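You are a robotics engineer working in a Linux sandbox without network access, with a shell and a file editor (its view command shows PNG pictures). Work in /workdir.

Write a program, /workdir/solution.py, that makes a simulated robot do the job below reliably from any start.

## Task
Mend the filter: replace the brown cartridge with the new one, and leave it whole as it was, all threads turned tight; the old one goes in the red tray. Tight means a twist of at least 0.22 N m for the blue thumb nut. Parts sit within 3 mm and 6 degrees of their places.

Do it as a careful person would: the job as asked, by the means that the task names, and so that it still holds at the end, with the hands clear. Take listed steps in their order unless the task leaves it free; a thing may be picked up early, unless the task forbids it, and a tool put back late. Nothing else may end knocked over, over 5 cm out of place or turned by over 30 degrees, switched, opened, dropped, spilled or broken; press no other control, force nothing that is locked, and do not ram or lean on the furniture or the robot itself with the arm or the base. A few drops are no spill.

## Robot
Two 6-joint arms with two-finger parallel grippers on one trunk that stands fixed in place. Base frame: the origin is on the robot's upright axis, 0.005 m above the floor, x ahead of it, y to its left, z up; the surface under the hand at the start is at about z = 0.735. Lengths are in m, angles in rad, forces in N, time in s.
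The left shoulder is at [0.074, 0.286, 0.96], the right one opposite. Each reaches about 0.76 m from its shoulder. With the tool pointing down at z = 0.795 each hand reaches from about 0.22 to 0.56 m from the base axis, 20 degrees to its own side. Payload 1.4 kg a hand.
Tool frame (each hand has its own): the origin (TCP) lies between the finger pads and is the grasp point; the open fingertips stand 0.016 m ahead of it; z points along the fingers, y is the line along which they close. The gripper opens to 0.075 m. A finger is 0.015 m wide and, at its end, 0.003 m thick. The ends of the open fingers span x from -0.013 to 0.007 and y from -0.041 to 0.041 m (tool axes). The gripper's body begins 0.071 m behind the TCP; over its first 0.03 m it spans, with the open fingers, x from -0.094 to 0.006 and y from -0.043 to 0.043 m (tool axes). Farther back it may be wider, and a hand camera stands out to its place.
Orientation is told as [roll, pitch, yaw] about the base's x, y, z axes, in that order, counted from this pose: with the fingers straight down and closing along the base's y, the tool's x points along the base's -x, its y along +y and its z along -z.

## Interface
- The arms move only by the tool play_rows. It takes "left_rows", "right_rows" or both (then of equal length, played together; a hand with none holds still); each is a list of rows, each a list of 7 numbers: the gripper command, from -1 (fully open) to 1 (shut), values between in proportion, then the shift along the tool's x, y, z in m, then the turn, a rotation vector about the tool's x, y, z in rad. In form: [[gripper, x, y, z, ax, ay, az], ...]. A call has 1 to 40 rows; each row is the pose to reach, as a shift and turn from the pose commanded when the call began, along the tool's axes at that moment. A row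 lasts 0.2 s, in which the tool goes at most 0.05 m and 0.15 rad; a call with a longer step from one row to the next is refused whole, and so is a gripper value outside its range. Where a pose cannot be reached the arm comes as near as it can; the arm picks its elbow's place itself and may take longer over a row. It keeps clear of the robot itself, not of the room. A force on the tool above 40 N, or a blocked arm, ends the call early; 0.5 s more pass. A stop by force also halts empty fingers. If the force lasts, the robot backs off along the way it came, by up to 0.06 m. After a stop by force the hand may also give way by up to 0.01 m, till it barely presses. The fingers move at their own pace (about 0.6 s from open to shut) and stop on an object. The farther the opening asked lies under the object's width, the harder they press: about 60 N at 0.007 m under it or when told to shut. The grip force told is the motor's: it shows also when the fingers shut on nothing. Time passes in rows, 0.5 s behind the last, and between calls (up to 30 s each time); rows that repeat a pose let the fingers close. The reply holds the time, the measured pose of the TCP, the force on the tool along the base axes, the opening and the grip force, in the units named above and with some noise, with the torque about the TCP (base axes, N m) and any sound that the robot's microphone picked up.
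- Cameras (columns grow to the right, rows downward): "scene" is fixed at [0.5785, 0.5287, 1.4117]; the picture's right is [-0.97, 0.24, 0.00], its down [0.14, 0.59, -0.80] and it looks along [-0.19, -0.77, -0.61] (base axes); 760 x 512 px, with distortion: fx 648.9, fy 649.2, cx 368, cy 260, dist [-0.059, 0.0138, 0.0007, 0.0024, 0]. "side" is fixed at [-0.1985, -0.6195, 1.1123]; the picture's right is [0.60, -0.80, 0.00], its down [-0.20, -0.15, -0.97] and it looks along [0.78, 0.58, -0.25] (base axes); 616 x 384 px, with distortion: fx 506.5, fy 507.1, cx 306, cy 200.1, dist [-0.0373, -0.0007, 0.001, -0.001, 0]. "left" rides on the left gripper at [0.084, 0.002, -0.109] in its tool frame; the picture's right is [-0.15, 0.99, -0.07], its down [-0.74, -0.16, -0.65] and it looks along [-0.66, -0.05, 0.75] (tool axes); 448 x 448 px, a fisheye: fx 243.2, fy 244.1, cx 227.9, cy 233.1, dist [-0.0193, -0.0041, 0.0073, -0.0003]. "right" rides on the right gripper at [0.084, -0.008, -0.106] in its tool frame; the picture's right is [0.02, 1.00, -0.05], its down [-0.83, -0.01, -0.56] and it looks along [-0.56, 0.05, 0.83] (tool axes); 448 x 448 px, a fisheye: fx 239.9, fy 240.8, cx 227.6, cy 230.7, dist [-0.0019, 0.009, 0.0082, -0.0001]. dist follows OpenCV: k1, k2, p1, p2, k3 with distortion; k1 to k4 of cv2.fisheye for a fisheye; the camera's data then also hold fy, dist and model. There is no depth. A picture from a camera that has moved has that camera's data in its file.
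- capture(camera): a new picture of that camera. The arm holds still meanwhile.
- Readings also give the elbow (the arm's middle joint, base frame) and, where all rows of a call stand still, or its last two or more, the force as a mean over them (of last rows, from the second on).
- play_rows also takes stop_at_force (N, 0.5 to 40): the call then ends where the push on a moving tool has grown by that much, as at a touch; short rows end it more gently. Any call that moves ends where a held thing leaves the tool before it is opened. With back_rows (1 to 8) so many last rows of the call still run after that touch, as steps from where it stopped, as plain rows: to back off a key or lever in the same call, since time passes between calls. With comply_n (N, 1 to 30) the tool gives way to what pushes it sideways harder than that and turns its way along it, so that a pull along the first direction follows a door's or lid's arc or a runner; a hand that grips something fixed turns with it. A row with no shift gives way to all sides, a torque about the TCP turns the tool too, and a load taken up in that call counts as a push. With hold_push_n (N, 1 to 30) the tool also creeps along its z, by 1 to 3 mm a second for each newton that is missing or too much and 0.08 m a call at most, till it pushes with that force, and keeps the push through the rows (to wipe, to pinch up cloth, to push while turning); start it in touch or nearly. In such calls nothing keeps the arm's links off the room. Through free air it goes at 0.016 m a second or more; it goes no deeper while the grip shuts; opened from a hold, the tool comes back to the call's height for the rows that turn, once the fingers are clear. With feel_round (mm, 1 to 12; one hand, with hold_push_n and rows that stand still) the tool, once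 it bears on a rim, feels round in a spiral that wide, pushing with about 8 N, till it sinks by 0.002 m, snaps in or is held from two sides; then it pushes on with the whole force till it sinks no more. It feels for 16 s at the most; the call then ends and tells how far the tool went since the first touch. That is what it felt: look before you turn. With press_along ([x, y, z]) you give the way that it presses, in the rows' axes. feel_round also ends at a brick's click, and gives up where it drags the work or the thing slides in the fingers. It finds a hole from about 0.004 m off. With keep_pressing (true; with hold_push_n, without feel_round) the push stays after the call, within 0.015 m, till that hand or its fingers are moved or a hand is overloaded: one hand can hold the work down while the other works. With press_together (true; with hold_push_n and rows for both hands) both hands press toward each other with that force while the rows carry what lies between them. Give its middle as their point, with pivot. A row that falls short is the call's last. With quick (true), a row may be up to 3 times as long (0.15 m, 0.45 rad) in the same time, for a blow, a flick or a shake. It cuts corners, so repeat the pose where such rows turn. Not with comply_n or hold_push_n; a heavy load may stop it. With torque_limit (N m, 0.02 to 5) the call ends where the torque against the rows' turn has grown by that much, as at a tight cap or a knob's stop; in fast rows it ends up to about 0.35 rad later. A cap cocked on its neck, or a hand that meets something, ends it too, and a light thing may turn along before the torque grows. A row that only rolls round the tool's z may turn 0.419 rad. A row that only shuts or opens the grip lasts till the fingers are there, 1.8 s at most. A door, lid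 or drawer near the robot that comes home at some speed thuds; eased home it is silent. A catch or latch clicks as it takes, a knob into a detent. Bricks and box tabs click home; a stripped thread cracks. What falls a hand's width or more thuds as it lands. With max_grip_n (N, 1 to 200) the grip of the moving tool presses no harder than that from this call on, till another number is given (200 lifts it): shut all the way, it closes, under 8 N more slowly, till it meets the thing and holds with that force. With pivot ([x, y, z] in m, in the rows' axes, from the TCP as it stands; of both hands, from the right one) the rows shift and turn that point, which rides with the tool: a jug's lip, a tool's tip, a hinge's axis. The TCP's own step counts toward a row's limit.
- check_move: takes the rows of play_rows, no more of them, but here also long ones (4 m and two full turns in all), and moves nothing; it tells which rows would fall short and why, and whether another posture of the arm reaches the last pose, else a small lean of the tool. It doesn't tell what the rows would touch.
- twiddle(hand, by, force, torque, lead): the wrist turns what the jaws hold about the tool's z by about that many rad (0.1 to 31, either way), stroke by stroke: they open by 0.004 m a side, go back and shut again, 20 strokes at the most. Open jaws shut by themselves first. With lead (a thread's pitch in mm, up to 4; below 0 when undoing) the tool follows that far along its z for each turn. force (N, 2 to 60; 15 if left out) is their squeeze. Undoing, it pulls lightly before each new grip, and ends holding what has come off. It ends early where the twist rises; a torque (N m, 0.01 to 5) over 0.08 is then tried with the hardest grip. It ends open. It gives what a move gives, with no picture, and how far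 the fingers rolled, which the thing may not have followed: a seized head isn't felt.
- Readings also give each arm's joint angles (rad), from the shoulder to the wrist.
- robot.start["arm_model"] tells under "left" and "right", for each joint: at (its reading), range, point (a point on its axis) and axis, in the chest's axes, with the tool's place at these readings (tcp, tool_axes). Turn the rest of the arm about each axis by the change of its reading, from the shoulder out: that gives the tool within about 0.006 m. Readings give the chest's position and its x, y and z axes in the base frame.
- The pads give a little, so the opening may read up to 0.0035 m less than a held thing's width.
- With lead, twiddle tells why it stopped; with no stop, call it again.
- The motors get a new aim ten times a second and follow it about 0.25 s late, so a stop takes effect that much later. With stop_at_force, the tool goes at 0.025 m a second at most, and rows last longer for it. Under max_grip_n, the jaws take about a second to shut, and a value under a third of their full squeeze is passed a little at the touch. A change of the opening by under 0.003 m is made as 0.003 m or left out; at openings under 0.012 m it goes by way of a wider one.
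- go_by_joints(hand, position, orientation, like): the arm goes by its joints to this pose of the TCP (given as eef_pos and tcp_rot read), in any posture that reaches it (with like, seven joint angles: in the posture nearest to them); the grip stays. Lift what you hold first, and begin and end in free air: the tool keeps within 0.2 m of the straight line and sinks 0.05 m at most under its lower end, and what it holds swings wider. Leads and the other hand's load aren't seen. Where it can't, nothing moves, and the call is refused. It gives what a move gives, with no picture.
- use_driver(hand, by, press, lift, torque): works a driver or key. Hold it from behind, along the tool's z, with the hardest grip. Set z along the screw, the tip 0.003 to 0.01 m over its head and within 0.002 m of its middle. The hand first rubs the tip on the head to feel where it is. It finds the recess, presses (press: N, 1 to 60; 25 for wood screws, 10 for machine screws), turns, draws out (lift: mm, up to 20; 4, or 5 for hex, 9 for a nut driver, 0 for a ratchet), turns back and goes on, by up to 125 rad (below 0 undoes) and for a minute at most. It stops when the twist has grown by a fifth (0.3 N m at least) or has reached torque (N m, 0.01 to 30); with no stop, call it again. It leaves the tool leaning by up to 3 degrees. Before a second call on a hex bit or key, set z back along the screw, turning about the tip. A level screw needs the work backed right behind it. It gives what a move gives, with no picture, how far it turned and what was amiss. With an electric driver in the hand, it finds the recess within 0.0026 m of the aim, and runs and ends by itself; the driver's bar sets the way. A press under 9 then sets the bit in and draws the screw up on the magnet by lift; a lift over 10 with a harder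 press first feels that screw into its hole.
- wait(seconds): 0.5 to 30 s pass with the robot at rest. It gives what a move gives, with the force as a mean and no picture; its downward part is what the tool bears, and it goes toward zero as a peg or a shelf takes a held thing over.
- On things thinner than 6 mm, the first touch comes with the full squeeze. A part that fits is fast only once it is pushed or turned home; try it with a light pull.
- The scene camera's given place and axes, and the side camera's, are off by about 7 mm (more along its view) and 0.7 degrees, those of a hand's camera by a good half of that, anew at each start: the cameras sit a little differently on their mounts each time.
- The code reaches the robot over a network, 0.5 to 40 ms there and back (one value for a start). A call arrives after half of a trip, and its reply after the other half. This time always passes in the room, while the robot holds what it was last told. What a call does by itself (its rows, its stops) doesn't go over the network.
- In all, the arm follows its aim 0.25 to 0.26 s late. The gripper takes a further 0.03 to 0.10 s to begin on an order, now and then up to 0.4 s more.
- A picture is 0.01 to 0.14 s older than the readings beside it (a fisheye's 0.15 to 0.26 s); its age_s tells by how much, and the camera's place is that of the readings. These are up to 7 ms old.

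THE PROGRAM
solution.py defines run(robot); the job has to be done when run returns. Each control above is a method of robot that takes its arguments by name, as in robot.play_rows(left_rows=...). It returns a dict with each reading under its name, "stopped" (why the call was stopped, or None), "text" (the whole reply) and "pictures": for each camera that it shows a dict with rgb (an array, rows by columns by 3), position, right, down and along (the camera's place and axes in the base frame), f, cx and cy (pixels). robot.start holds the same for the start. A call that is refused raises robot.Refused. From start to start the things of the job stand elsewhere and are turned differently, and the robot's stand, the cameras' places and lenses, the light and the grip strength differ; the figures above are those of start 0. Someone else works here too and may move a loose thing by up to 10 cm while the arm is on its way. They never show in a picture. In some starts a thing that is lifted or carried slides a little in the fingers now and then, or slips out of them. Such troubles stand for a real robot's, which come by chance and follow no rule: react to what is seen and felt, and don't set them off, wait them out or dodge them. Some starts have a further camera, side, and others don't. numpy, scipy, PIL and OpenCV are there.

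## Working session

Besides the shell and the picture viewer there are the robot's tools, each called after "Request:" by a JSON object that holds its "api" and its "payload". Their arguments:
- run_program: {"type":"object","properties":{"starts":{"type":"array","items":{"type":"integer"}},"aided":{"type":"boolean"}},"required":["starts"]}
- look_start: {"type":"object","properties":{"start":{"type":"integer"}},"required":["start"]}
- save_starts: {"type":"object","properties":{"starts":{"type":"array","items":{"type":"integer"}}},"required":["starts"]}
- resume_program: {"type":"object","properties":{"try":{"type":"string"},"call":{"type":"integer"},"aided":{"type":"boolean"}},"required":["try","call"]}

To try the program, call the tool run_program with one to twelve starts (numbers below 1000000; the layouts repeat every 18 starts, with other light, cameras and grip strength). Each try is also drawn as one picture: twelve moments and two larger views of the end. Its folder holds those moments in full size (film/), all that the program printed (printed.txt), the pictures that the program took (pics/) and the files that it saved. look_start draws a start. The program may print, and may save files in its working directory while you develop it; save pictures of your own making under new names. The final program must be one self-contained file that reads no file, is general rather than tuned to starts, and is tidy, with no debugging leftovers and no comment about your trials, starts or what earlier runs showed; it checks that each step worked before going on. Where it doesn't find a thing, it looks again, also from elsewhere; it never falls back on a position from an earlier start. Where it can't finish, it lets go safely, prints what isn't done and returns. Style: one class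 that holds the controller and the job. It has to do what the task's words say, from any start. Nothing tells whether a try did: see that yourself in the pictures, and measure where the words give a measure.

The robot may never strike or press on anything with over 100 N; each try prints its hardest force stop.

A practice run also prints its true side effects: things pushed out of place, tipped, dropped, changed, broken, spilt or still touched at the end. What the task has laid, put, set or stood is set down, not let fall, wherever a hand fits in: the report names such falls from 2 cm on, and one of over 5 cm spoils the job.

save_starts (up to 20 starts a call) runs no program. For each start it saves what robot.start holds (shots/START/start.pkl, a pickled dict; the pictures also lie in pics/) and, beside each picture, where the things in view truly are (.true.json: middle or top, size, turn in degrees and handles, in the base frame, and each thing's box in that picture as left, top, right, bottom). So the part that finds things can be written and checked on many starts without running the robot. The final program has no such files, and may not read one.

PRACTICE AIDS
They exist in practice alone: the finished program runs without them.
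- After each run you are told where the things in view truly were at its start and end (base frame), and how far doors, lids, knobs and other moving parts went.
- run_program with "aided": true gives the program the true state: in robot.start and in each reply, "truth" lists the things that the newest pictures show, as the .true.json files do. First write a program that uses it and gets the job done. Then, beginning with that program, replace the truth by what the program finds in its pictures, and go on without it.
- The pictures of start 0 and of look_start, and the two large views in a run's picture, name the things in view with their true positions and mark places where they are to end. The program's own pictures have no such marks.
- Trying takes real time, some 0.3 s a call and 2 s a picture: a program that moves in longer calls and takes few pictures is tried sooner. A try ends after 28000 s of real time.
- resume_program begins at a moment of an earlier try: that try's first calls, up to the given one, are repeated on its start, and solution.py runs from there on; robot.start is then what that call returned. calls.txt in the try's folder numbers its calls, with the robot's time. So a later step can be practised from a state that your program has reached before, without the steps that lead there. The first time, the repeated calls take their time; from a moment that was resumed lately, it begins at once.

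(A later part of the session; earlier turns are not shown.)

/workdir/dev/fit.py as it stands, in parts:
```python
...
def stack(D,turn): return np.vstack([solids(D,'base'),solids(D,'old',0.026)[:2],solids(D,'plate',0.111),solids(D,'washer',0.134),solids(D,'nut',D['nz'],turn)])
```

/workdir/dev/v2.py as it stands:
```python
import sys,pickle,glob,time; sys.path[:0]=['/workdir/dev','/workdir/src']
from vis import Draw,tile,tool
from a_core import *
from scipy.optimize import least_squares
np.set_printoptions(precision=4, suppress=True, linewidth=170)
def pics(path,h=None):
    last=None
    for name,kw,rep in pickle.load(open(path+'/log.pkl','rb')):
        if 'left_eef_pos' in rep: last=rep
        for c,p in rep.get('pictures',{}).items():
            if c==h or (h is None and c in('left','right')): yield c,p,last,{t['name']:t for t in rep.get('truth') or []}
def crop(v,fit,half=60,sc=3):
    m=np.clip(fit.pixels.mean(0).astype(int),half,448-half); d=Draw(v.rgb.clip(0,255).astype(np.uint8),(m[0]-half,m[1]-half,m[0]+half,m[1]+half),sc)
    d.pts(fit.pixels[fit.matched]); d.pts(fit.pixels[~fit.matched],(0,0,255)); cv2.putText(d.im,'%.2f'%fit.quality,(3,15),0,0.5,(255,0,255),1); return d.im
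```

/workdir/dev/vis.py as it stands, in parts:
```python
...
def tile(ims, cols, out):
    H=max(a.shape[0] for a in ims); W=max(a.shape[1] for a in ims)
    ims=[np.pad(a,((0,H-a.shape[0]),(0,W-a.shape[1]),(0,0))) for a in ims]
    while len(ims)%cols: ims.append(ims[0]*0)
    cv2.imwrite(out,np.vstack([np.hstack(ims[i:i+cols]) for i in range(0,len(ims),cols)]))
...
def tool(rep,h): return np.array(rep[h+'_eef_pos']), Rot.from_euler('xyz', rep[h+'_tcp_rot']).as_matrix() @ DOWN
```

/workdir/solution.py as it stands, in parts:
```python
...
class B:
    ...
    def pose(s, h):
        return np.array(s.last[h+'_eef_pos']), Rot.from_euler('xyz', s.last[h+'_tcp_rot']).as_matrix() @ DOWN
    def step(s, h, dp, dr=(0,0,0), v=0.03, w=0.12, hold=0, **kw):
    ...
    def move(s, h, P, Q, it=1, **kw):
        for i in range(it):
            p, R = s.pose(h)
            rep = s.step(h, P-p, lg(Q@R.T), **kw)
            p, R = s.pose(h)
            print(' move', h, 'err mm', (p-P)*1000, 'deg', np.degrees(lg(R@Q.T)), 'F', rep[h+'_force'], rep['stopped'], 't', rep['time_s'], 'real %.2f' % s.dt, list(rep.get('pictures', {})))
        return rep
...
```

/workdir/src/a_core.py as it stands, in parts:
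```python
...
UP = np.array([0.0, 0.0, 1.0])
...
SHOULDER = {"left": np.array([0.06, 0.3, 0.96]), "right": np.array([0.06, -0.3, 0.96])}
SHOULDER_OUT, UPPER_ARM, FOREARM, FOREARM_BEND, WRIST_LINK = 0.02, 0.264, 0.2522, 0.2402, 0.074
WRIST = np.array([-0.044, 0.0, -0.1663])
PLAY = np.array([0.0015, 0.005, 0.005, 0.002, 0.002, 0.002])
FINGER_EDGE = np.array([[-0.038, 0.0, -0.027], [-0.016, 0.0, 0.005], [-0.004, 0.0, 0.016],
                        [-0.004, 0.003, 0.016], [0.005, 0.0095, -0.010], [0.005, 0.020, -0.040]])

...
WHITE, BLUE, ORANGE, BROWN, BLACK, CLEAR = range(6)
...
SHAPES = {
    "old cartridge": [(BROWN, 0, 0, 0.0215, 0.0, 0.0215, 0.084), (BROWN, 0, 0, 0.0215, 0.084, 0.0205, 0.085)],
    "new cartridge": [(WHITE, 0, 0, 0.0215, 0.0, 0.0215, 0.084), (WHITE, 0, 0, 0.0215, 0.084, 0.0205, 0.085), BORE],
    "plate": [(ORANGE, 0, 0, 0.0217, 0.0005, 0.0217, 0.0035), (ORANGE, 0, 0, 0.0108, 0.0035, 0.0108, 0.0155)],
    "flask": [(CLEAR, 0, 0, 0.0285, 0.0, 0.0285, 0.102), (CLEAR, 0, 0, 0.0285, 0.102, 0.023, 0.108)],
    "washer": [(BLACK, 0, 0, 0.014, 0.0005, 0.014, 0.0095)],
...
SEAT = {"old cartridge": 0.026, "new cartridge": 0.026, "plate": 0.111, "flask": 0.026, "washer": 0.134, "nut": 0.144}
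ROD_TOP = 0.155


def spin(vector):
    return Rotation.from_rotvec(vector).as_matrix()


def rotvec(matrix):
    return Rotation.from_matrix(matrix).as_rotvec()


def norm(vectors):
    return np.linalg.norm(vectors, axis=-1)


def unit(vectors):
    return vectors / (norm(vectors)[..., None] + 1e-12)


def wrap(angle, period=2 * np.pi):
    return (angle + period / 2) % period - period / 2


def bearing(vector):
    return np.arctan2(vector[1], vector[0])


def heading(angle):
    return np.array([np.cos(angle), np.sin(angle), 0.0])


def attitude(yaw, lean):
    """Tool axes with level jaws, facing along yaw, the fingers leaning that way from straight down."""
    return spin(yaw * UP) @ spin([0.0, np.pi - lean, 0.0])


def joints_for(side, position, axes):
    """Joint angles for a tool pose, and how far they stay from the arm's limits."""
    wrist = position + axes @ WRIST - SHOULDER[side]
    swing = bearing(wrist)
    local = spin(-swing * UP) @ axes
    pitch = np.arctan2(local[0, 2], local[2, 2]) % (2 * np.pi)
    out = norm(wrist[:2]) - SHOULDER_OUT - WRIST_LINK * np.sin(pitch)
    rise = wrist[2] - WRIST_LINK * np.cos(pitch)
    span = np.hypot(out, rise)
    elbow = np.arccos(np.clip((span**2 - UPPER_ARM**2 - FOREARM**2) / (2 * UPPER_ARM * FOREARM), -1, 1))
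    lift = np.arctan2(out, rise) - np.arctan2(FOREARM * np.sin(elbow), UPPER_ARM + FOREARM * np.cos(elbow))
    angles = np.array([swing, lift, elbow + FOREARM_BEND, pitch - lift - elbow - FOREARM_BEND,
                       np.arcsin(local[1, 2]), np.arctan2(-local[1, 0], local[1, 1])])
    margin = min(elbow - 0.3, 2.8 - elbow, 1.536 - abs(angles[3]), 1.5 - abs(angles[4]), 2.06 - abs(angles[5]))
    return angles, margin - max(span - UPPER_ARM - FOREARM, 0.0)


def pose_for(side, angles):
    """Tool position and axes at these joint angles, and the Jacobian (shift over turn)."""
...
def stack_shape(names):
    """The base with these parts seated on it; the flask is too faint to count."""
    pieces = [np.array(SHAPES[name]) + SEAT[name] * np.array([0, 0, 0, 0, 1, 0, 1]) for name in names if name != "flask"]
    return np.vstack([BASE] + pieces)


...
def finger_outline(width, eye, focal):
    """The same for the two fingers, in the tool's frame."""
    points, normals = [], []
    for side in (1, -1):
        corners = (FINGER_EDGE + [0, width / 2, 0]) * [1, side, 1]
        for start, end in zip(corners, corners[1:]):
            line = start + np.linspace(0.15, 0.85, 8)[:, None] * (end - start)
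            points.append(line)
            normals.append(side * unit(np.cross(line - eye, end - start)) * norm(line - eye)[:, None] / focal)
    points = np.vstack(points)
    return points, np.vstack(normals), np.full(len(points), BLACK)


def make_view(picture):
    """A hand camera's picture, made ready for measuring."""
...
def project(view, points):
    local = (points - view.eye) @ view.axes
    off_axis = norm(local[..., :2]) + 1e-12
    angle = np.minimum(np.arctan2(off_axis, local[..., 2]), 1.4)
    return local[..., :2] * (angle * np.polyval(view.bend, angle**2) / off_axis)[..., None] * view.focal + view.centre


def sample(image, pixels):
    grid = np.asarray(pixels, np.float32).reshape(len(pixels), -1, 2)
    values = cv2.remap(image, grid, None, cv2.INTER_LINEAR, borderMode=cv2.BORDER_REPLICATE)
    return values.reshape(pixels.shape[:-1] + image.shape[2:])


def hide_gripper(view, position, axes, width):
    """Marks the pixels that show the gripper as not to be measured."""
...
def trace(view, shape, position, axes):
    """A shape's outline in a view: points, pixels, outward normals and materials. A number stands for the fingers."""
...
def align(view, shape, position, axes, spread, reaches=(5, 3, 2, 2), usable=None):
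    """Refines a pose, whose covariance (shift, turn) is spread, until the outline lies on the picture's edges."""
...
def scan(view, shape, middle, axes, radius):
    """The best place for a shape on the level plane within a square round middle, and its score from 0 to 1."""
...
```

View /workdir/pics/a.png

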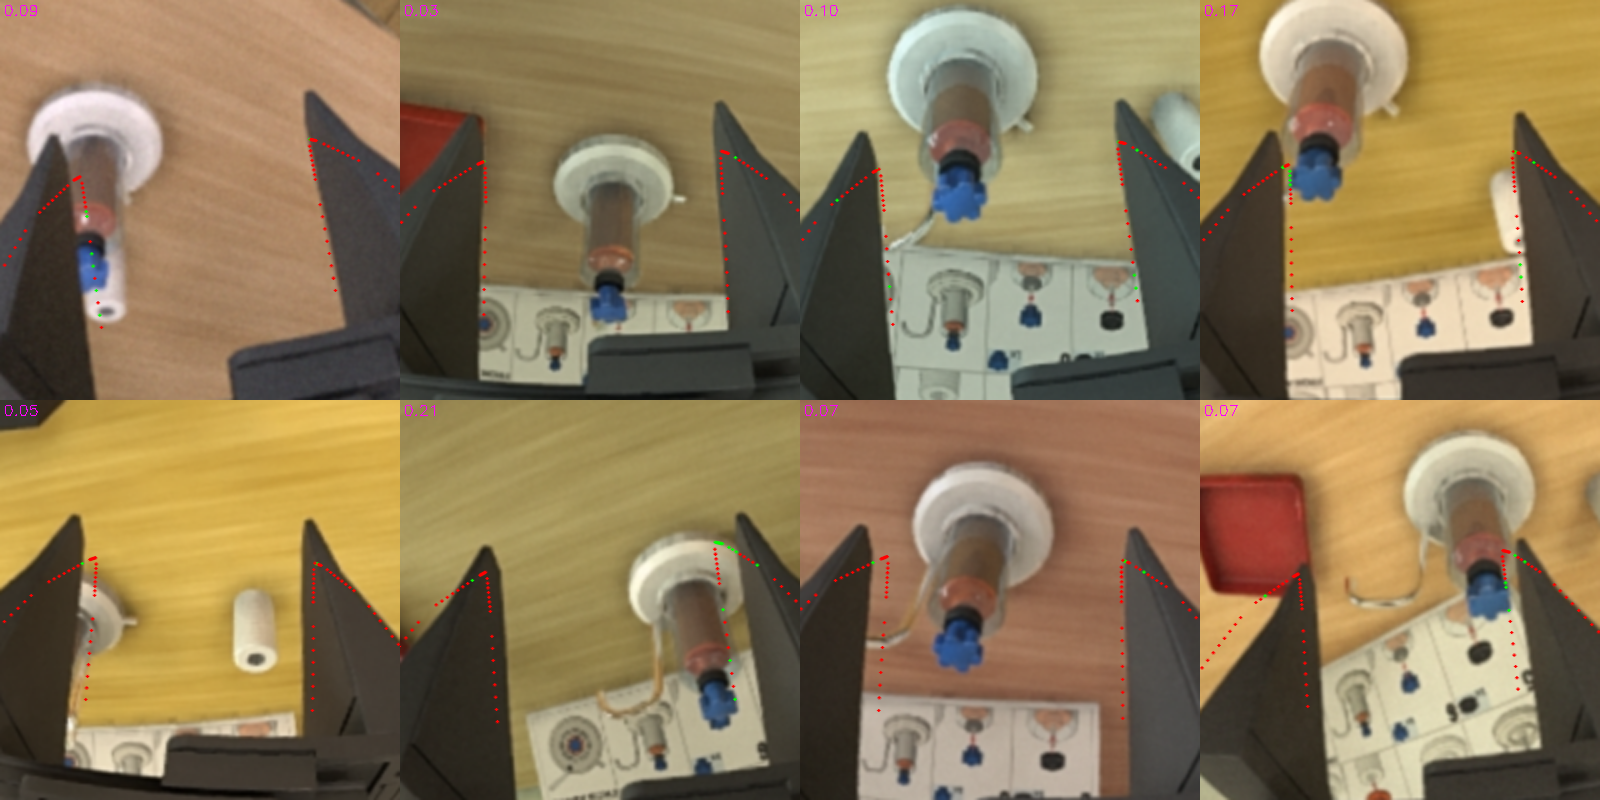

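```bash
cd /workdir; python3 - <<'E'
s=open('src/a_core.py').read()
s=s.replace("""[[-0.038, 0.0, -0.027], [-0.016, 0.0, 0.005], [-0.004, 0.0, 0.016],
                        [-0.004, 0.003, 0.016],""","""[[-0.038, 0.0, -0.027], [-0.008, 0.0, 0.014], [0.004, 0.0, 0.016],
                        [0.004, 0.003, 0.016],""").replace("np.cross(line - eye, end - start)","np.cross(end - start, line - eye)")
open('src/a_core.py','w').write(s)
E
python3 dev/a8.py
```

```text
{('fisheye', (448, 448, 3), 250.0), ('fisheye', (448, 448, 3), 240.0), ('fisheye', (448, 448, 3), 230.0), ('fisheye', (448, 448, 3), 220.0), ('fisheye', (448, 448, 3), 210.0)}
[0.0, 0.0381, 0.075]
[0.0, 0.038, 0.075]
[0.0, 0.0381, 0.075]
[0.0, 0.038, 0.0751]
[0.0, 0.0381, 0.0751]
[0.0, 0.038, 0.075]
[0.075, 0.0561, 0.038, 0.0189, 0.0]
[[-0.0302, 0.0, -0.0167], [-0.0063, 0.0, 0.0158], [0.0056, 0.0, 0.016], [0.0064, 0.0025, 0.016], [0.0066, 0.0072, -0.0114], [0.0068, 0.0189, -0.04]] 0.09490054573423803
[[-0.21 -0.11  0.    0.11  0.26  0.12  0.   -0.12]
 [-0.04  0.04  0.07  0.07  0.03 -0.01 -0.03 -0.08]
 [-0.09 -0.02  0.01  0.04  0.06  0.04 -0.03 -0.16]
 [ 0.03  0.02  0.01  0.04  0.01  0.03  0.05  0.02]
 [ 0.   -0.    0.   -0.02 -0.01 -0.01  0.   -0.  ]
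 [-0.31 -0.18 -0.04  0.06  0.13  0.03 -0.1  -0.23]
 [-0.1  -0.02  0.04  0.02  0.01  0.01 -0.04 -0.04]
 [-0.09  0.01  0.06  0.09  0.09  0.07  0.01 -0.11]
 [-0.03 -0.04 -0.04 -0.03 -0.05 -0.03 -0.05 -0.05]
 [-0.01 -0.01 -0.   -0.01 -0.01 -0.01 -0.02 -0.02]]
[ 0.0002 -0.0002 -0.0013] [0.0036 0.0025 0.0043] [0.0105 0.0066 0.0113] [0.2074 0.2093 0.2086]
[[-0.0044 -0.0022  0.0079]
 [-0.0004 -0.0029 -0.0084]
 [ 0.0029 -0.0012 -0.0009]
 [ 0.007  -0.001  -0.0003]
 [-0.0013 -0.0009  0.0037]
 [ 0.0006 -0.0017 -0.0005]
 [-0.0049 -0.0007 -0.0006]]
[[-0.0042 -0.0023  0.0078]
 [-0.0007 -0.0029 -0.0084]
 [ 0.0041 -0.0021 -0.0047]
 [ 0.0072 -0.0009 -0.    ]
 [-0.0016 -0.0008  0.0048]
 [ 0.0005 -0.0017 -0.0003]
 [-0.0047 -0.0009 -0.0008]]
[0.59 0.72 0.74 0.79 0.82 0.82 0.82 0.85 0.86 0.88 0.89 0.9  0.91 0.92 0.94 0.94 0.95 0.95 0.95 0.95 0.95 0.95 0.96 0.96 0.98 0.98 0.98 0.98 0.98 0.98 0.98 0.98 0.98
 0.98 0.99 0.99 0.99 0.99 0.99 0.99 0.99 0.99 0.99 0.99 0.99 0.99 1.   1.   1.   1.   1.   1.   1.   1.   1.   1.   1.   1.   1.   1.   1.   1.   1.   1.   1.   1.
 1.   1.   1.   1.   1.   1.   1.   1.   1.   1.  ]
```

View /workdir/pics/a.png

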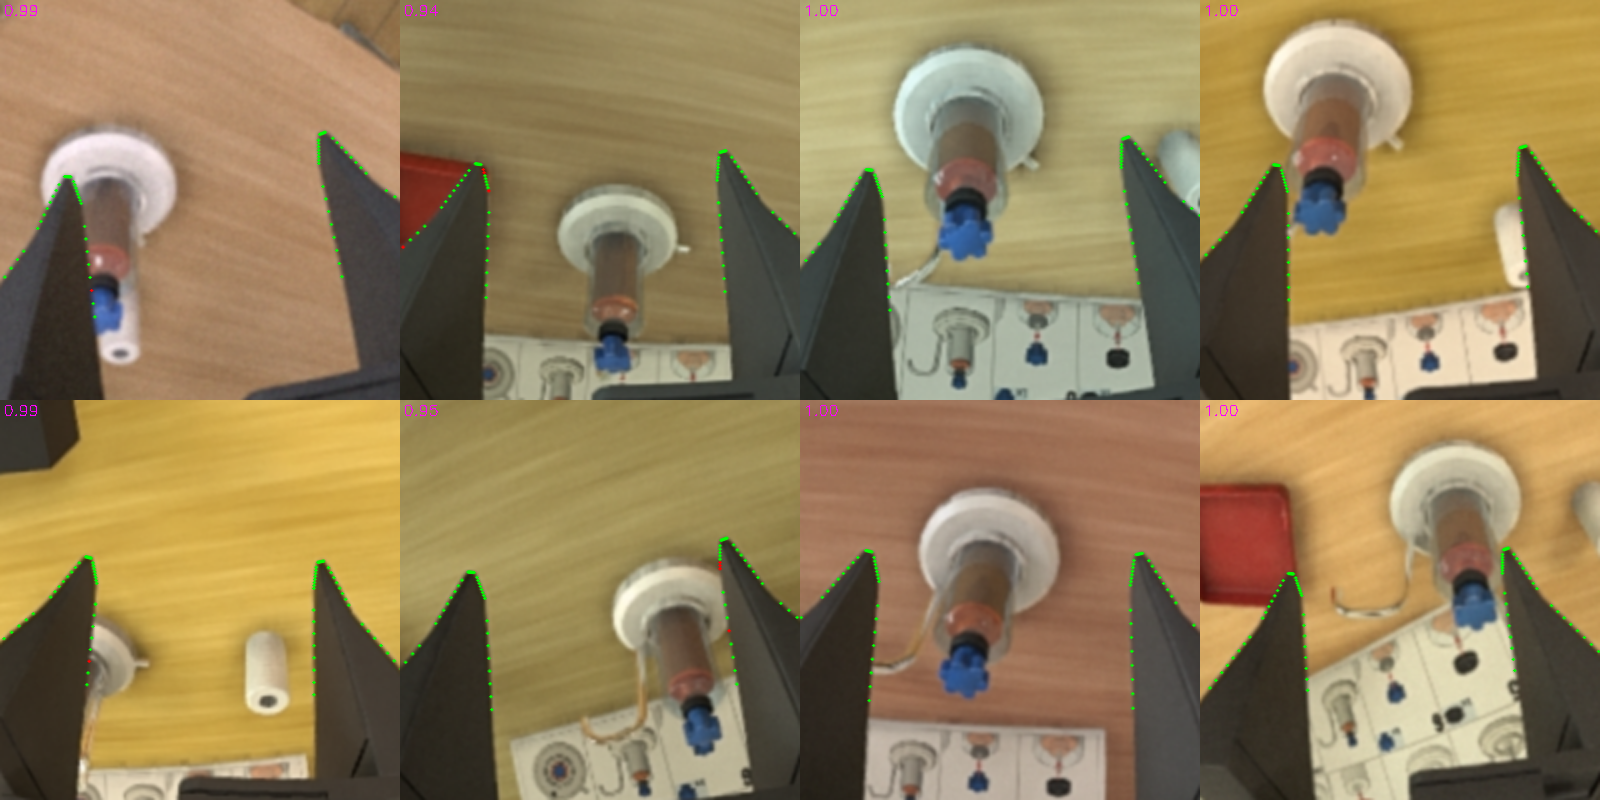

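```bash
cd /workdir; python3 - <<'E'
import re
s=open('src/a_core.py').read()
s=re.sub(r"FINGER_EDGE = np.array\(.*?\]\]\)","""FINGER_EDGE = np.array([[-0.0302, 0.0, -0.0167], [-0.0063, 0.0, 0.0158], [0.0056, 0.0, 0.016],
                        [0.0064, 0.0025, 0.016], [0.0066, 0.0072, -0.0114], [0.0068, 0.0189, -0.04]])""",s,flags=re.S,count=1)
open('src/a_core.py','w').write(s)
E
cat >> dev/v2.py <<'E'
def mount(path,h):
    r=[]
    for _,p,rep,_ in pics(path,h):
        if rep[h+'_gripper_width']>0.07:
            v=make_view(p); P,R=tool(rep,h); f=align(v,rep[h+'_gripper_width'],P,R,np.diag([0.005**2]*3+[0.006**2]*3),(14,10,6,4,2,2)); r.append((f.quality,(v.eye-f.position)@f.axes,f.axes.T@v.axes))
            if len(r)>8: break
    return max(r,key=lambda x:x[0])[1:]
def mview(p,rep,h,m):
    v=make_view(p); P,R=tool(rep,h); v.eye=P+R@m[0]; v.axes=R@m[1]; hide_gripper(v,P,R,rep[h+'_gripper_width']); return v
def sp(a,b,c): return np.diag(np.r_[a*np.ones(3),b,b,c]**2)
NM={'brown cartridge':'old cartridge','new cartridge':'new cartridge','orange pressure plate':'plate','clear flask':'flask','black sealing washer':'washer','blue thumb nut':'nut'}
E
cat > dev/a9.py <<'E'
from v2 import *
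V,G=pickle.load(open('dev/poses.pkl','rb')); A=[];C=[]
rs,zs=np.meshgrid(np.arange(0,0.15,0.0004),np.arange(0.18,0,-0.0004))
for ri,r in enumerate(sorted(glob.glob('runs/008_*'))):
    for h,p,rep,T in pics(r):
        if 'white filter base' in T: a=np.radians(T['white filter base']['yaw']+47)
        for w in V:
            if w['ri']==ri and norm(w['p0']-p['position'])<1e-6:
                v=make_view(p); hide_gripper(v,*tool(rep,h),0.075); v.eye,v.axes=w['p'],w['R']; uv=project(v,G[ri]['o']+rs[...,None]*heading(a)+zs[...,None]*UP)
                e=abs(v.log-np.log(cv2.medianBlur(v.rgb.astype(np.uint8),21)+12.)).sum(2).astype(np.float32)
                A.append(np.where(sample(v.clear,uv)>0.9,np.minimum(sample(e,uv),0.5),np.nan))
a=np.nanmean(A,0); a=cv2.cvtColor((a/0.5*255).astype(np.uint8),cv2.COLOR_GRAY2BGR); a[::50,::3]=a[::3,::50]=(0,0,255); ims=[]; cv2.imwrite('pics/b.png',a)
m=mount('runs/007_start1','left'); o=np.array([0.3688,0.224,0.738])
for h,p,rep,T in pics('runs/007_start1','left'):
    if norm(np.array(rep['left_eef_pos'])[:2]-o[:2])>0.04: continue
    v=mview(p,rep,h,m); on=[];held=None
    for k,n in NM.items():
        if k in T and norm(T[k]['centre'][:2]-o[:2])<0.02:
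            if abs(T[k]['foot_top_z'][0]-o[2]-SEAT[n])<0.003: on.append(n)
            else: held=(n,np.r_[T[k]['centre'][:2],np.mean(T[k]['foot_top_z'])-np.array(SHAPES[n])[:,6].max()/2-0.0003])
    t=time.time(); S=stack_shape(on); q,sc=scan(v,S,o+[0,0,0.007],np.eye(3),0.03); t1=time.time()
    f=align(v,S,q,np.eye(3),sp(0.02,0.03,0.001),(8,5,3,2,2),lambda P,m:(m==WHITE)|(P[:,2]>q[2]+0.045))
    print(len(on),'%.2f %.2f'%(sc,f.quality),((f.position-o)*1000).round(1),np.degrees(f.axes[:2,2]).round(2),'tip',((f.position+0.155*(f.axes[:,2]-UP)-o)*1000).round(1),'%.2f %.2f'%(t1-t,time.time()-t1),end=' ')
    if held:
        e=f.position+f.axes@(held[1]-o); g=align(v,SHAPES[held[0]],e,f.axes,sp(0.005,0.02,0.3),(4,3,2,2)); print(held[0],'%.2f'%g.quality,((g.position-e)*1000).round(1),end=''); ims.append(crop(v,g,50,2))
    elif len(ims)%2==0: ims.append(crop(v,f,100,1))
    print()
tile(ims,7,'pics/a.png')
E
python3 dev/a9.py
```

```text
4 0.60 0.88 [ 5.3  5.5 -2.5] [-1.47 -1.4 ] tip [ 1.3  1.8 -2.6] 0.01 0.02 nut 0.67 [ 1.  -0.2 -2.4]
4 0.59 0.95 [ 7.6 -2.6 -4.2] [-2.08 -1.09] tip [ 2.  -5.5 -4.3] 0.01 0.02 
4 0.52 0.94 [13.9 -4.7  0.8] [-2.86  0.12] tip [ 6.2 -4.4  0.6] 0.01 0.02 
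4 0.54 0.96 [ 8.3 -1.4 -4.5] [-2.14 -1.03] tip [ 2.5 -4.2 -4.6] 0.01 0.02 
4 0.48 0.94 [ 6.6 -1.8 -3.8] [-2.06 -1.06] tip [ 1.  -4.7 -4. ] 0.01 0.02 
4 0.53 0.96 [ 6.1 -1.7 -3.6] [-1.94 -0.96] tip [ 0.9 -4.3 -3.8] 0.01 0.02 
3 0.62 0.89 [ 5.8  0.1 -1.8] [-1.73 -1.01] tip [ 1.1 -2.7 -1.9] 0.01 0.02 washer 1.00 [ 0.7 -0.1 -2.3]
3 0.67 0.92 [ 8.6  0.4 -3.5] [-2.02 -0.92] tip [ 3.2 -2.1 -3.6] 0.01 0.01 washer 1.00 [ 0.3  0.1 -0.2]
3 0.67 0.94 [ 8.8  0.1 -4.2] [-1.92 -0.94] tip [ 3.6 -2.5 -4.3] 0.01 0.01 washer 1.00 [ 0.8 -0.8  0.6]
3 0.64 0.93 [ 7.4 -3.3 -4.2] [-1.93 -0.99] tip [ 2.2 -6.  -4.3] 0.01 0.02 
3 0.52 0.91 [14.  -4.7  0.6] [-2.75  0.06] tip [ 6.6 -4.5  0.4] 0.01 0.02 
3 0.55 0.93 [ 5.9 -2.3 -3.8] [-1.9  -0.84] tip [ 0.8 -4.6 -3.9] 0.01 0.02 
3 0.41 0.92 [ 5.9 -1.5 -4.5] [-2.15 -0.98] tip [ 0.1 -4.2 -4.6] 0.01 0.02 
3 0.42 0.95 [ 4.9 -1.4 -3.5] [-1.86 -1.07] tip [-0.1 -4.3 -3.6] 0.01 0.02 
2 0.51 0.83 [ 4.9 -0.3 -2.5] [-1.78 -1.19] tip [ 0.1 -3.6 -2.6] 0.01 0.02 flask 0.69 [-1.3  1.3 -0.7]
2 0.55 0.87 [ 7.1  0.7 -2.2] [-1.9  -1.08] tip [ 2.  -2.2 -2.3] 0.01 0.02 flask 0.59 [-0.1  0.6  0.2]
2 0.55 0.80 [ 8.4  1.1 -3.6] [-2.15 -0.89] tip [ 2.6 -1.3 -3.7] 0.01 0.01 flask 0.52 [ 1.9  1.9 -1. ]
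2 0.72 0.90 [10.1  2.3 -3.7] [-2.1  -0.86] tip [ 4.5 -0.1 -3.8] 0.01 0.01 flask 0.58 [ 2.3 -0.4 -0.8]
2 0.73 0.94 [11.5  2.  -5. ] [-2.12 -0.83] tip [ 5.7 -0.2 -5.1] 0.01 0.01 flask 0.58 [2.5 0.3 0.1]
2 0.68 0.92 [ 7.7 -2.7 -4.6] [-1.82 -1.04] tip [ 2.8 -5.5 -4.8] 0.01 0.02 
2 0.58 0.93 [14.  -4.7  0.7] [-2.91  0.05] tip [ 6.2 -4.6  0.5] 0.01 0.02 
2 0.63 0.93 [ 7.  -1.5 -4.2] [-1.98 -0.83] tip [ 1.7 -3.7 -4.3] 0.01 0.02 
2 0.54 0.89 [ 6.  -1.  -3.6] [-1.95 -0.93] tip [ 0.7 -3.5 -3.7] 0.01 0.02 
2 0.55 0.88 [ 5.2 -1.5 -3.3] [-1.74 -0.84] tip [ 0.5 -3.8 -3.4] 0.01 0.02 
1 0.65 0.75 [ 6.  -0.6 -2.7] [-2.32 -0.58] tip [-0.3 -2.2 -2.9] 0.01 0.01 plate 0.85 [ 1.3 -1.3 -1.2]
1 0.59 0.78 [ 7.3 -0.1 -3.3] [-2.02 -0.72] tip [ 1.8 -2.  -3.4] 0.01 0.01 plate 1.00 [ 1.1 -1.6 -0.8]
1 0.66 0.85 [ 7.3  0.4 -2.2] [-1.86 -0.83] tip [ 2.3 -1.9 -2.3] 0.01 0.01 plate 1.00 [ 2.4 -1.4 -2.1]
1 0.65 0.89 [ 7.7 -1.6 -4.7] [-1.88 -0.89] tip [ 2.6 -4.1 -4.8] 0.01 0.01 
1 0.56 0.92 [14.7 -4.4  1. ] [-3.23  0.17] tip [ 6.  -4.   0.8] 0.01 0.01 
1 0.53 0.94 [ 5.6 -2.  -4.1] [-1.9  -0.67] tip [ 0.4 -3.8 -4.2] 0.01 0.01 
1 0.46 0.89 [ 4.5 -2.1 -3.3] [-2.25 -0.85] tip [-1.6 -4.4 -3.5] 0.02 0.01 
1 0.48 0.59 [ 4.4 -2.2 -2.2] [ 0.2  -1.58] tip [ 5.  -6.4 -2.3] 0.02 0.01 
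0 0.68 0.77 [ 4.6 -0.8 -1.8] [-1.04 -0.76] tip [ 1.8 -2.9 -1.9] 0.01 0.01 old cartridge 0.79 [-1.7  0.4  1.4]
0 0.79 0.78 [ 6.3 -0.  -2.1] [-0.85 -0.5 ] tip [ 4.  -1.4 -2.2] 0.01 0.01 old cartridge 1.00 [-1.2 -0.   2.2]
0 0.79 0.80 [ 8.1  0.5 -3.1] [-0.65 -0.49] tip [ 6.4 -0.9 -3.1] 0.01 0.01 old cartridge 1.00 [-2.3 -1.3  3.1]
0 0.84 0.83 [ 8.9  1.2 -3.7] [-0.08 -0.41] tip [ 8.7  0.1 -3.7] 0.01 0.01 old cartridge 1.00 [-4.7 -1.7  3.5]
0 0.87 0.84 [10.2  1.2 -3.3] [ 0.53 -0.27] tip [11.6  0.5 -3.3] 0.01 0.01 old cartridge 0.11 [ 0.8 -0.6 -3.3]
0 0.94 0.95 [ 6.7 -1.  -4.2] [-0.37 -0.45] tip [ 5.7 -2.3 -4.2] 0.01 0.01 
0 0.96 0.96 [14.1 -4.2  0.8] [-1.29  0.58] tip [10.6 -2.6  0.8] 0.01 0.01 
```

View /workdir/pics/a.png

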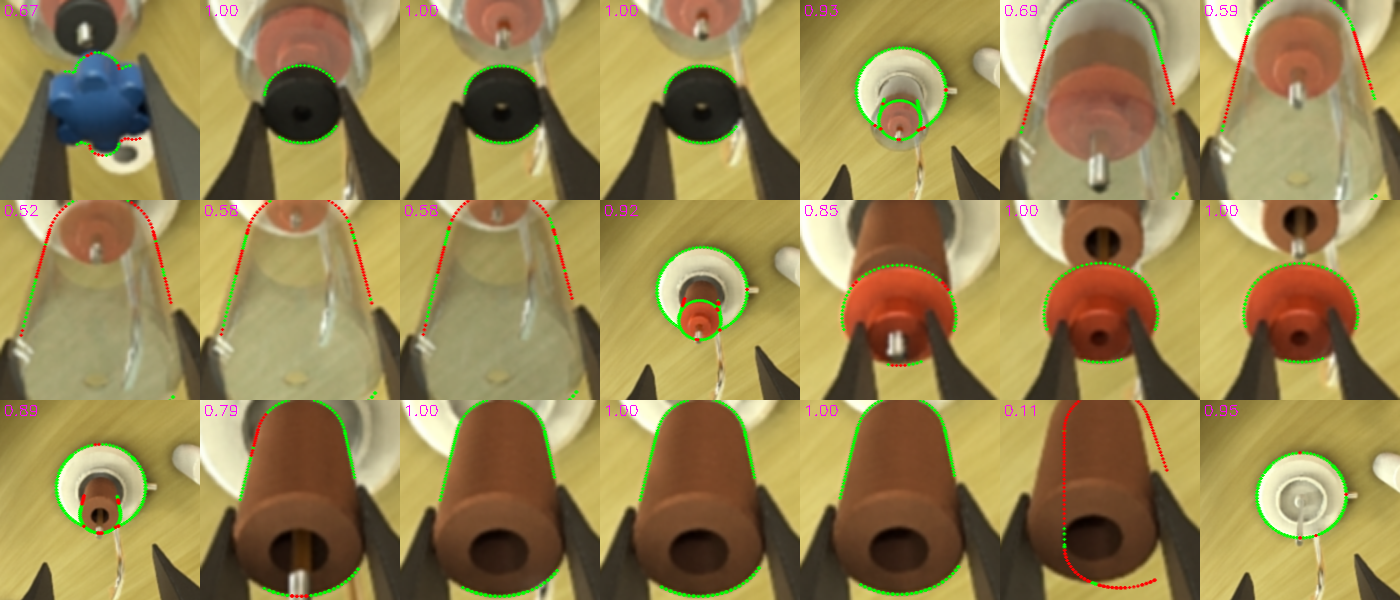

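View /workdir/pics/b.png

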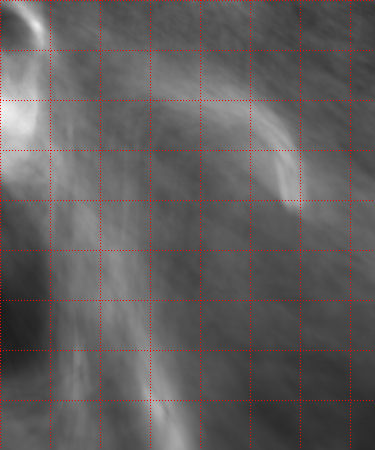

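```bash
cd /workdir; python3 - <<'E'
s=open('src/a_core.py').read()
s=s.replace('''    """Joint angles for a tool pose, and how far they stay from the arm's limits."""''','''    """Joint angles for a tool pose; the arm is stretched toward one that is too far."""''')
s=s.replace('''    angles = np.array([swing, lift, elbow + FOREARM_BEND, pitch - lift - elbow - FOREARM_BEND,
                       np.arcsin(local[1, 2]), np.arctan2(-local[1, 0], local[1, 1])])
    margin = min(elbow - 0.3, 2.8 - elbow, 1.536 - abs(angles[3]), 1.5 - abs(angles[4]), 2.06 - abs(angles[5]))
    return angles, margin - max(span - UPPER_ARM - FOREARM, 0.0)
''','''    return np.array([swing, lift, elbow + FOREARM_BEND, pitch - lift - elbow - FOREARM_BEND,
                     np.arcsin(local[1, 2]), np.arctan2(-local[1, 0], local[1, 1])])
''')
s=s.replace('''PLAY = np''','''JOINT_LOW = np.array([-2.0, -1.2, 0.5, -1.536, -1.5, -2.06])
JOINT_HIGH = np.array([2.0, 2.0, 3.05, 1.536, 1.5, 2.06])
PLAY = np''')
s=s.replace('''ROD_TOP = 0.155
''','''ROD_TOP, FILTER_TOP, THREAD_TOP, PITCH = 0.155, 0.176, 0.150, 0.001
SPOUT = np.array([(0.048, 0.07), (0.048, 0.09), (0.048, 0.11), (0.05, 0.13), (0.057, 0.142), (0.067, 0.149),
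                  (0.078, 0.15), (0.089, 0.147), (0.1, 0.14), (0.109, 0.128), (0.114, 0.114), (0.116, 0.102)])

# How each part is held: the point of the tool that meets its axis, how high on it, its width and the squeeze.
CARTRIDGE_GRIP = SimpleNamespace(point=np.array([-0.003, 0.0, 0.005]), height=0.074, width=0.0424, squeeze=25)
GRIPS = {
    "old cartridge": CARTRIDGE_GRIP,
    "new cartridge": CARTRIDGE_GRIP,
    "plate": SimpleNamespace(point=np.array([-0.001, 0.0, 0.011]), height=0.0115, width=0.021, squeeze=30),
    "flask": SimpleNamespace(point=np.array([-0.003, 0.0, 0.005]), height=0.092, width=0.0567, squeeze=25),
    "washer": SimpleNamespace(point=np.array([-0.001, 0.0, 0.012]), height=0.0065, width=0.027, squeeze=25),
    "nut": SimpleNamespace(point=np.array([-0.002, 0.0, 0.003]), height=0.02, width=0.0297, squeeze=40),
}
OPEN = 0.075

Slipped = InterruptedError
''')
s+='''

def spread(shift, turn, axes=np.eye(3)):
    """Covariance of a pose from its standard deviations along and about these axes."""
    frame = np.kron(np.eye(2), axes)
    return frame @ np.diag(np.r_[np.ones(3) * shift, np.ones(3) * turn] ** 2) @ frame.T


def search(view, shape, middle, radius, axes=np.eye(3)):
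    """Likely places of a shape within radius of middle, the best first, each with its score."""
    count = int(np.ceil(radius / 0.04))
    ticks = (2 * np.arange(count) + 1 - count) * radius / count
    tiles = middle + np.array([(x, y, 0) for x in ticks for y in ticks if np.hypot(x, y) < radius + 0.02])
    tiles = tiles[unit(tiles - view.eye) @ view.axes[:, 2] > 0.5]
    return sorted((scan(view, shape, tile, axes, radius / count) for tile in tiles), key=lambda found: -found[1])


def level_grid(middle, radius, step):
    ticks = np.arange(-radius, radius + step / 2, step)
    return middle + np.stack([*np.meshgrid(ticks, ticks), np.zeros((len(ticks), len(ticks)))], axis=-1)


def spout_direction(sightings):
    """The direction in which thin streaks follow the spout's curve, from (view, filter fit) pairs."""
    angles = np.radians(np.arange(0, 360, 2))
    knots = np.arange(len(SPOUT))
    out, high = (np.interp(np.arange(0, knots[-1], 0.25), knots, column) for column in SPOUT.T)
    curves = np.array([out[:, None] * heading(angle) + high[:, None] * UP for angle in angles])
    votes, counts = 0.0, 0.5
    for view, fit in sightings:
        pixels = project(view, fit.position + curves @ fit.axes.T)
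        across = unit(np.gradient(pixels, axis=1))[..., ::-1] * [1, -1]
        across *= 0.004 * view.focal[0] / norm(fit.position + curves - view.eye)[..., None]
        left, right = (sample(view.log, pixels + 2.5 * side * across) for side in (1, -1))
        inner = np.array([sample(view.log, pixels + side * across) for side in (-0.8, -0.4, 0, 0.4, 0.8)])
        streak = np.minimum(norm(inner - left), norm(inner - right)).mean(axis=0) - 0.5 * norm(left - right)
        seen = sample(view.clear, pixels)
        votes, counts = votes + seen * np.clip(streak, 0, 0.12), counts + seen
    return angles[np.sqrt(votes / counts).sum(axis=1).argmax()]


def bare_table(views, middle):
    """Points of the table round middle, and how far each lies from anything that is not bare table."""
    grid = level_grid(middle, 0.45, 0.01)
    near = abs(norm(grid - middle) - 0.12) < 0.03
    votes = np.zeros(near.shape)
    for view in views:
        pixels = project(view, grid)
        seen, colour = sample(view.clear, pixels) > 0.9, sample(view.log, pixels)
        if (seen & near).sum() > 30:
            change = colour - np.median(colour[seen & near], axis=0)
            light = change.mean(axis=2)
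            alike = (norm(change - light[..., None]) < 0.11 + 0.15 * abs(light)) & (abs(light) < 0.65)
            votes += seen * np.where(alike, 1.0, -0.8)
    return grid, 0.01 * cv2.distanceTransform(np.pad(votes > 0, 1).astype(np.uint8), cv2.DIST_L2, 5)[1:-1, 1:-1]


def red_tray(view, middle, radius):
    """The middle of the red tray's underside, if the view shows most of it within radius of middle."""
    step = 0.004
    grid = level_grid(middle, radius, step)
    pixels = project(view, grid + 0.022 * UP)
    red, green, blue = np.moveaxis(sample(view.log, pixels), -1, 0)
    mask = (sample(view.clear, pixels) > 0.9) & (red - green > 0.55) & (green - blue < 0.36 * (red - green))
    mask = cv2.morphologyEx(mask.astype(np.uint8), cv2.MORPH_OPEN, np.ones((3, 3)))
    joined = cv2.morphologyEx(mask, cv2.MORPH_CLOSE, np.ones((9, 9)))
    for patch in sorted(cv2.findContours(joined, cv2.RETR_EXTERNAL, cv2.CHAIN_APPROX_SIMPLE)[0], key=cv2.contourArea)[::-1]:
        centre, sides, _ = cv2.minAreaRect(patch)
        if min(sides) * step > 0.1 and max(sides) * step < 0.2 and cv2.contourArea(patch) > 0.4 * np.prod(sides):
            return grid[0, 0] + step * np.r_[centre, 0]
    return None


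def gripper_points(width):
    """Points on the outside of the gripper and its camera, in the tool's frame."""
    z = np.linspace(-0.06, 0.016, 14)
    front = np.interp(z, [-0.06, -0.035, -0.017, 0.016], [-0.088, -0.048, -0.03, -0.006])
    thick = np.interp(z, [-0.06, -0.011, 0.016], [0.026, 0.007, 0.003])
    fingers = [np.c_[0.007 + share * (front - 0.007), side * (width / 2 + layer * thick), z]
               for share in np.linspace(0, 1, 7) for layer in (0, 1) for side in (1, -1)]
    body = [(x, y, -0.07) for x in np.linspace(-0.094, 0.006, 9) for y in np.linspace(-0.05, 0.05, 9)]
    wrist = [WRIST * [1, 1, 0] + 0.05 * heading(angle) - depth * UP for angle in range(6) for depth in (0.11, 0.15, 0.19)]
    camera = [(x, y, -0.095) for x in np.linspace(0.02, 0.11, 7) for y in (-0.02, 0.0, 0.02)]
    return np.vstack(fingers + [body, wrist, camera])


def clearance(points, posts):
    """The least gap between these points and upright posts (x, y, radius, top)."""
    sideways = norm(points[:, None, :2] - posts[:, :2]) - posts[:, 2]
    return np.maximum(sideways, points[:, [2]] - posts[:, 3]).min()
'''
open('src/a_core.py','w').write(s)
E
cat > src/b_job.py <<'E'


class FilterJob:
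    """Controller and job. Poses are those of the working arm, with its joint offsets put right."""

    def __init__(self, robot):
        self.robot = robot
        self.arms = {side: SimpleNamespace(side=side, bias=np.zeros(6), slack=np.zeros(6), jaws=-1.0,
                                           camera=None, camera_quality=0.0) for side in SHOULDER}
        self.arm = self.arms["left"]
        self.stack = ["old cartridge", "plate", "flask", "washer", "nut"]
        self.places = {}
        self.held = None
        self.spout = 0.0
        self.table = None
        self.read(robot.start)

    # Moving

    def read(self, reply):
        for side, arm in self.arms.items():
            axes = Rotation.from_euler("xyz", reply[side + "_tcp_rot"]).as_matrix() @ attitude(0, 0)
            arm.angles = joints_for(side, np.array(reply[side + "_eef_pos"]), axes)
            arm.position, arm.axes, _ = pose_for(side, arm.angles + arm.bias)
            arm.width = reply[side + "_gripper_width"]
            arm.twist = reply[side + "_moment"][2]

    def play(self, poses, touching=False, **options):
        """Plays one row per pose (None holds still) and tells whether the call was stopped.

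        Each joint is led by its friction's play. What then remains of the miss is taken as sag and
        made up for in the next move, unless the hand is touching something.
        """
        arm = self.arm
        angles, lead, aim = arm.angles, np.clip(arm.slack, -PLAY, PLAY), arm.angles + arm.slack
        origin, frame, _ = pose_for(arm.side, aim)
        rows = []
        for pose in poses:
            if pose is not None:
                goal = joints_for(arm.side, *pose) - arm.bias
                angles, lead = goal, np.clip(lead + 3 * (goal - angles), -PLAY, PLAY)
                aim = angles + lead
            position, axes, _ = pose_for(arm.side, aim)
            rows.append(np.r_[arm.jaws, (position - origin) @ frame, rotvec(frame.T @ axes)].tolist())
        reply = self.robot.play_rows(**{arm.side + "_rows": rows}, **options)
        self.read(reply)
        arm.slack = np.zeros(6) if reply["stopped"] else aim - arm.angles
        if not touching:
            arm.slack = np.clip(arm.slack, -PLAY, PLAY)
        if self.held and arm.width < 0.4 * self.held.width:
            raise Slipped
        return bool(reply["stopped"])

    def margin(self, position, axes):
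        """How far the joints stay from their limits in this pose."""
        angles = joints_for(self.arm.side, position, axes) - np.outer([0, 1], self.arm.bias)
        return min((angles - JOINT_LOW).min(), (JOINT_HIGH - angles).min())

    def within_reach(self, position, axes):
        """These axes, leaned away from the shoulder as far as the position needs."""
        hinge = np.cross(heading(self.facing(position)), UP)
        choices = [spin(lean * hinge) @ axes for lean in np.arange(0, 0.9, 0.02)]
        return next((choice for choice in choices if self.margin(position, choice) > 0.04), axes)

    def facing(self, position):
        return bearing(position - SHOULDER[self.arm.side])

    def move(self, position, axes=None, pace=0.035, leaning=False, touching=False):
        """Goes straight to a pose; leaning lets the tool tilt where the way is out of reach."""
        arm = self.arm
        start, frame = arm.position, arm.axes
        axes = frame if axes is None else axes
        swing = np.diff([wrap(bearing(tool[:, 1]) - np.pi / 2 - self.facing(at)) + self.facing(at)
                         for at, tool in ((start, frame), (position, axes))])[0]
        rest = rotvec(spin(-swing * UP) @ axes @ frame.T)
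        shares = np.linspace(0, 1, 2 + int(max(norm(position - start) / 0.04, abs(swing) / 0.3)))[1:]
        poses = [(start, frame)]
        for share in shares:
            at, tool = start + share * (position - start), spin(share * swing * UP) @ spin(share * rest) @ frame
            before, turned = poses[-1]
            turn = rotvec((self.within_reach(at, tool) if leaning else tool) @ turned.T)
            count = int(max(norm(at - before) / pace, norm(turn) / 0.11)) + 1
            poses += [(before + k / count * (at - before), spin(k / count * turn) @ turned) for k in range(1, count + 1)]
        for first in range(1, len(poses), 30):
            if self.play(poses[first:first + 30], touching):
                raise RuntimeError("the arm met something on its way")

    def travel(self, position, axes):
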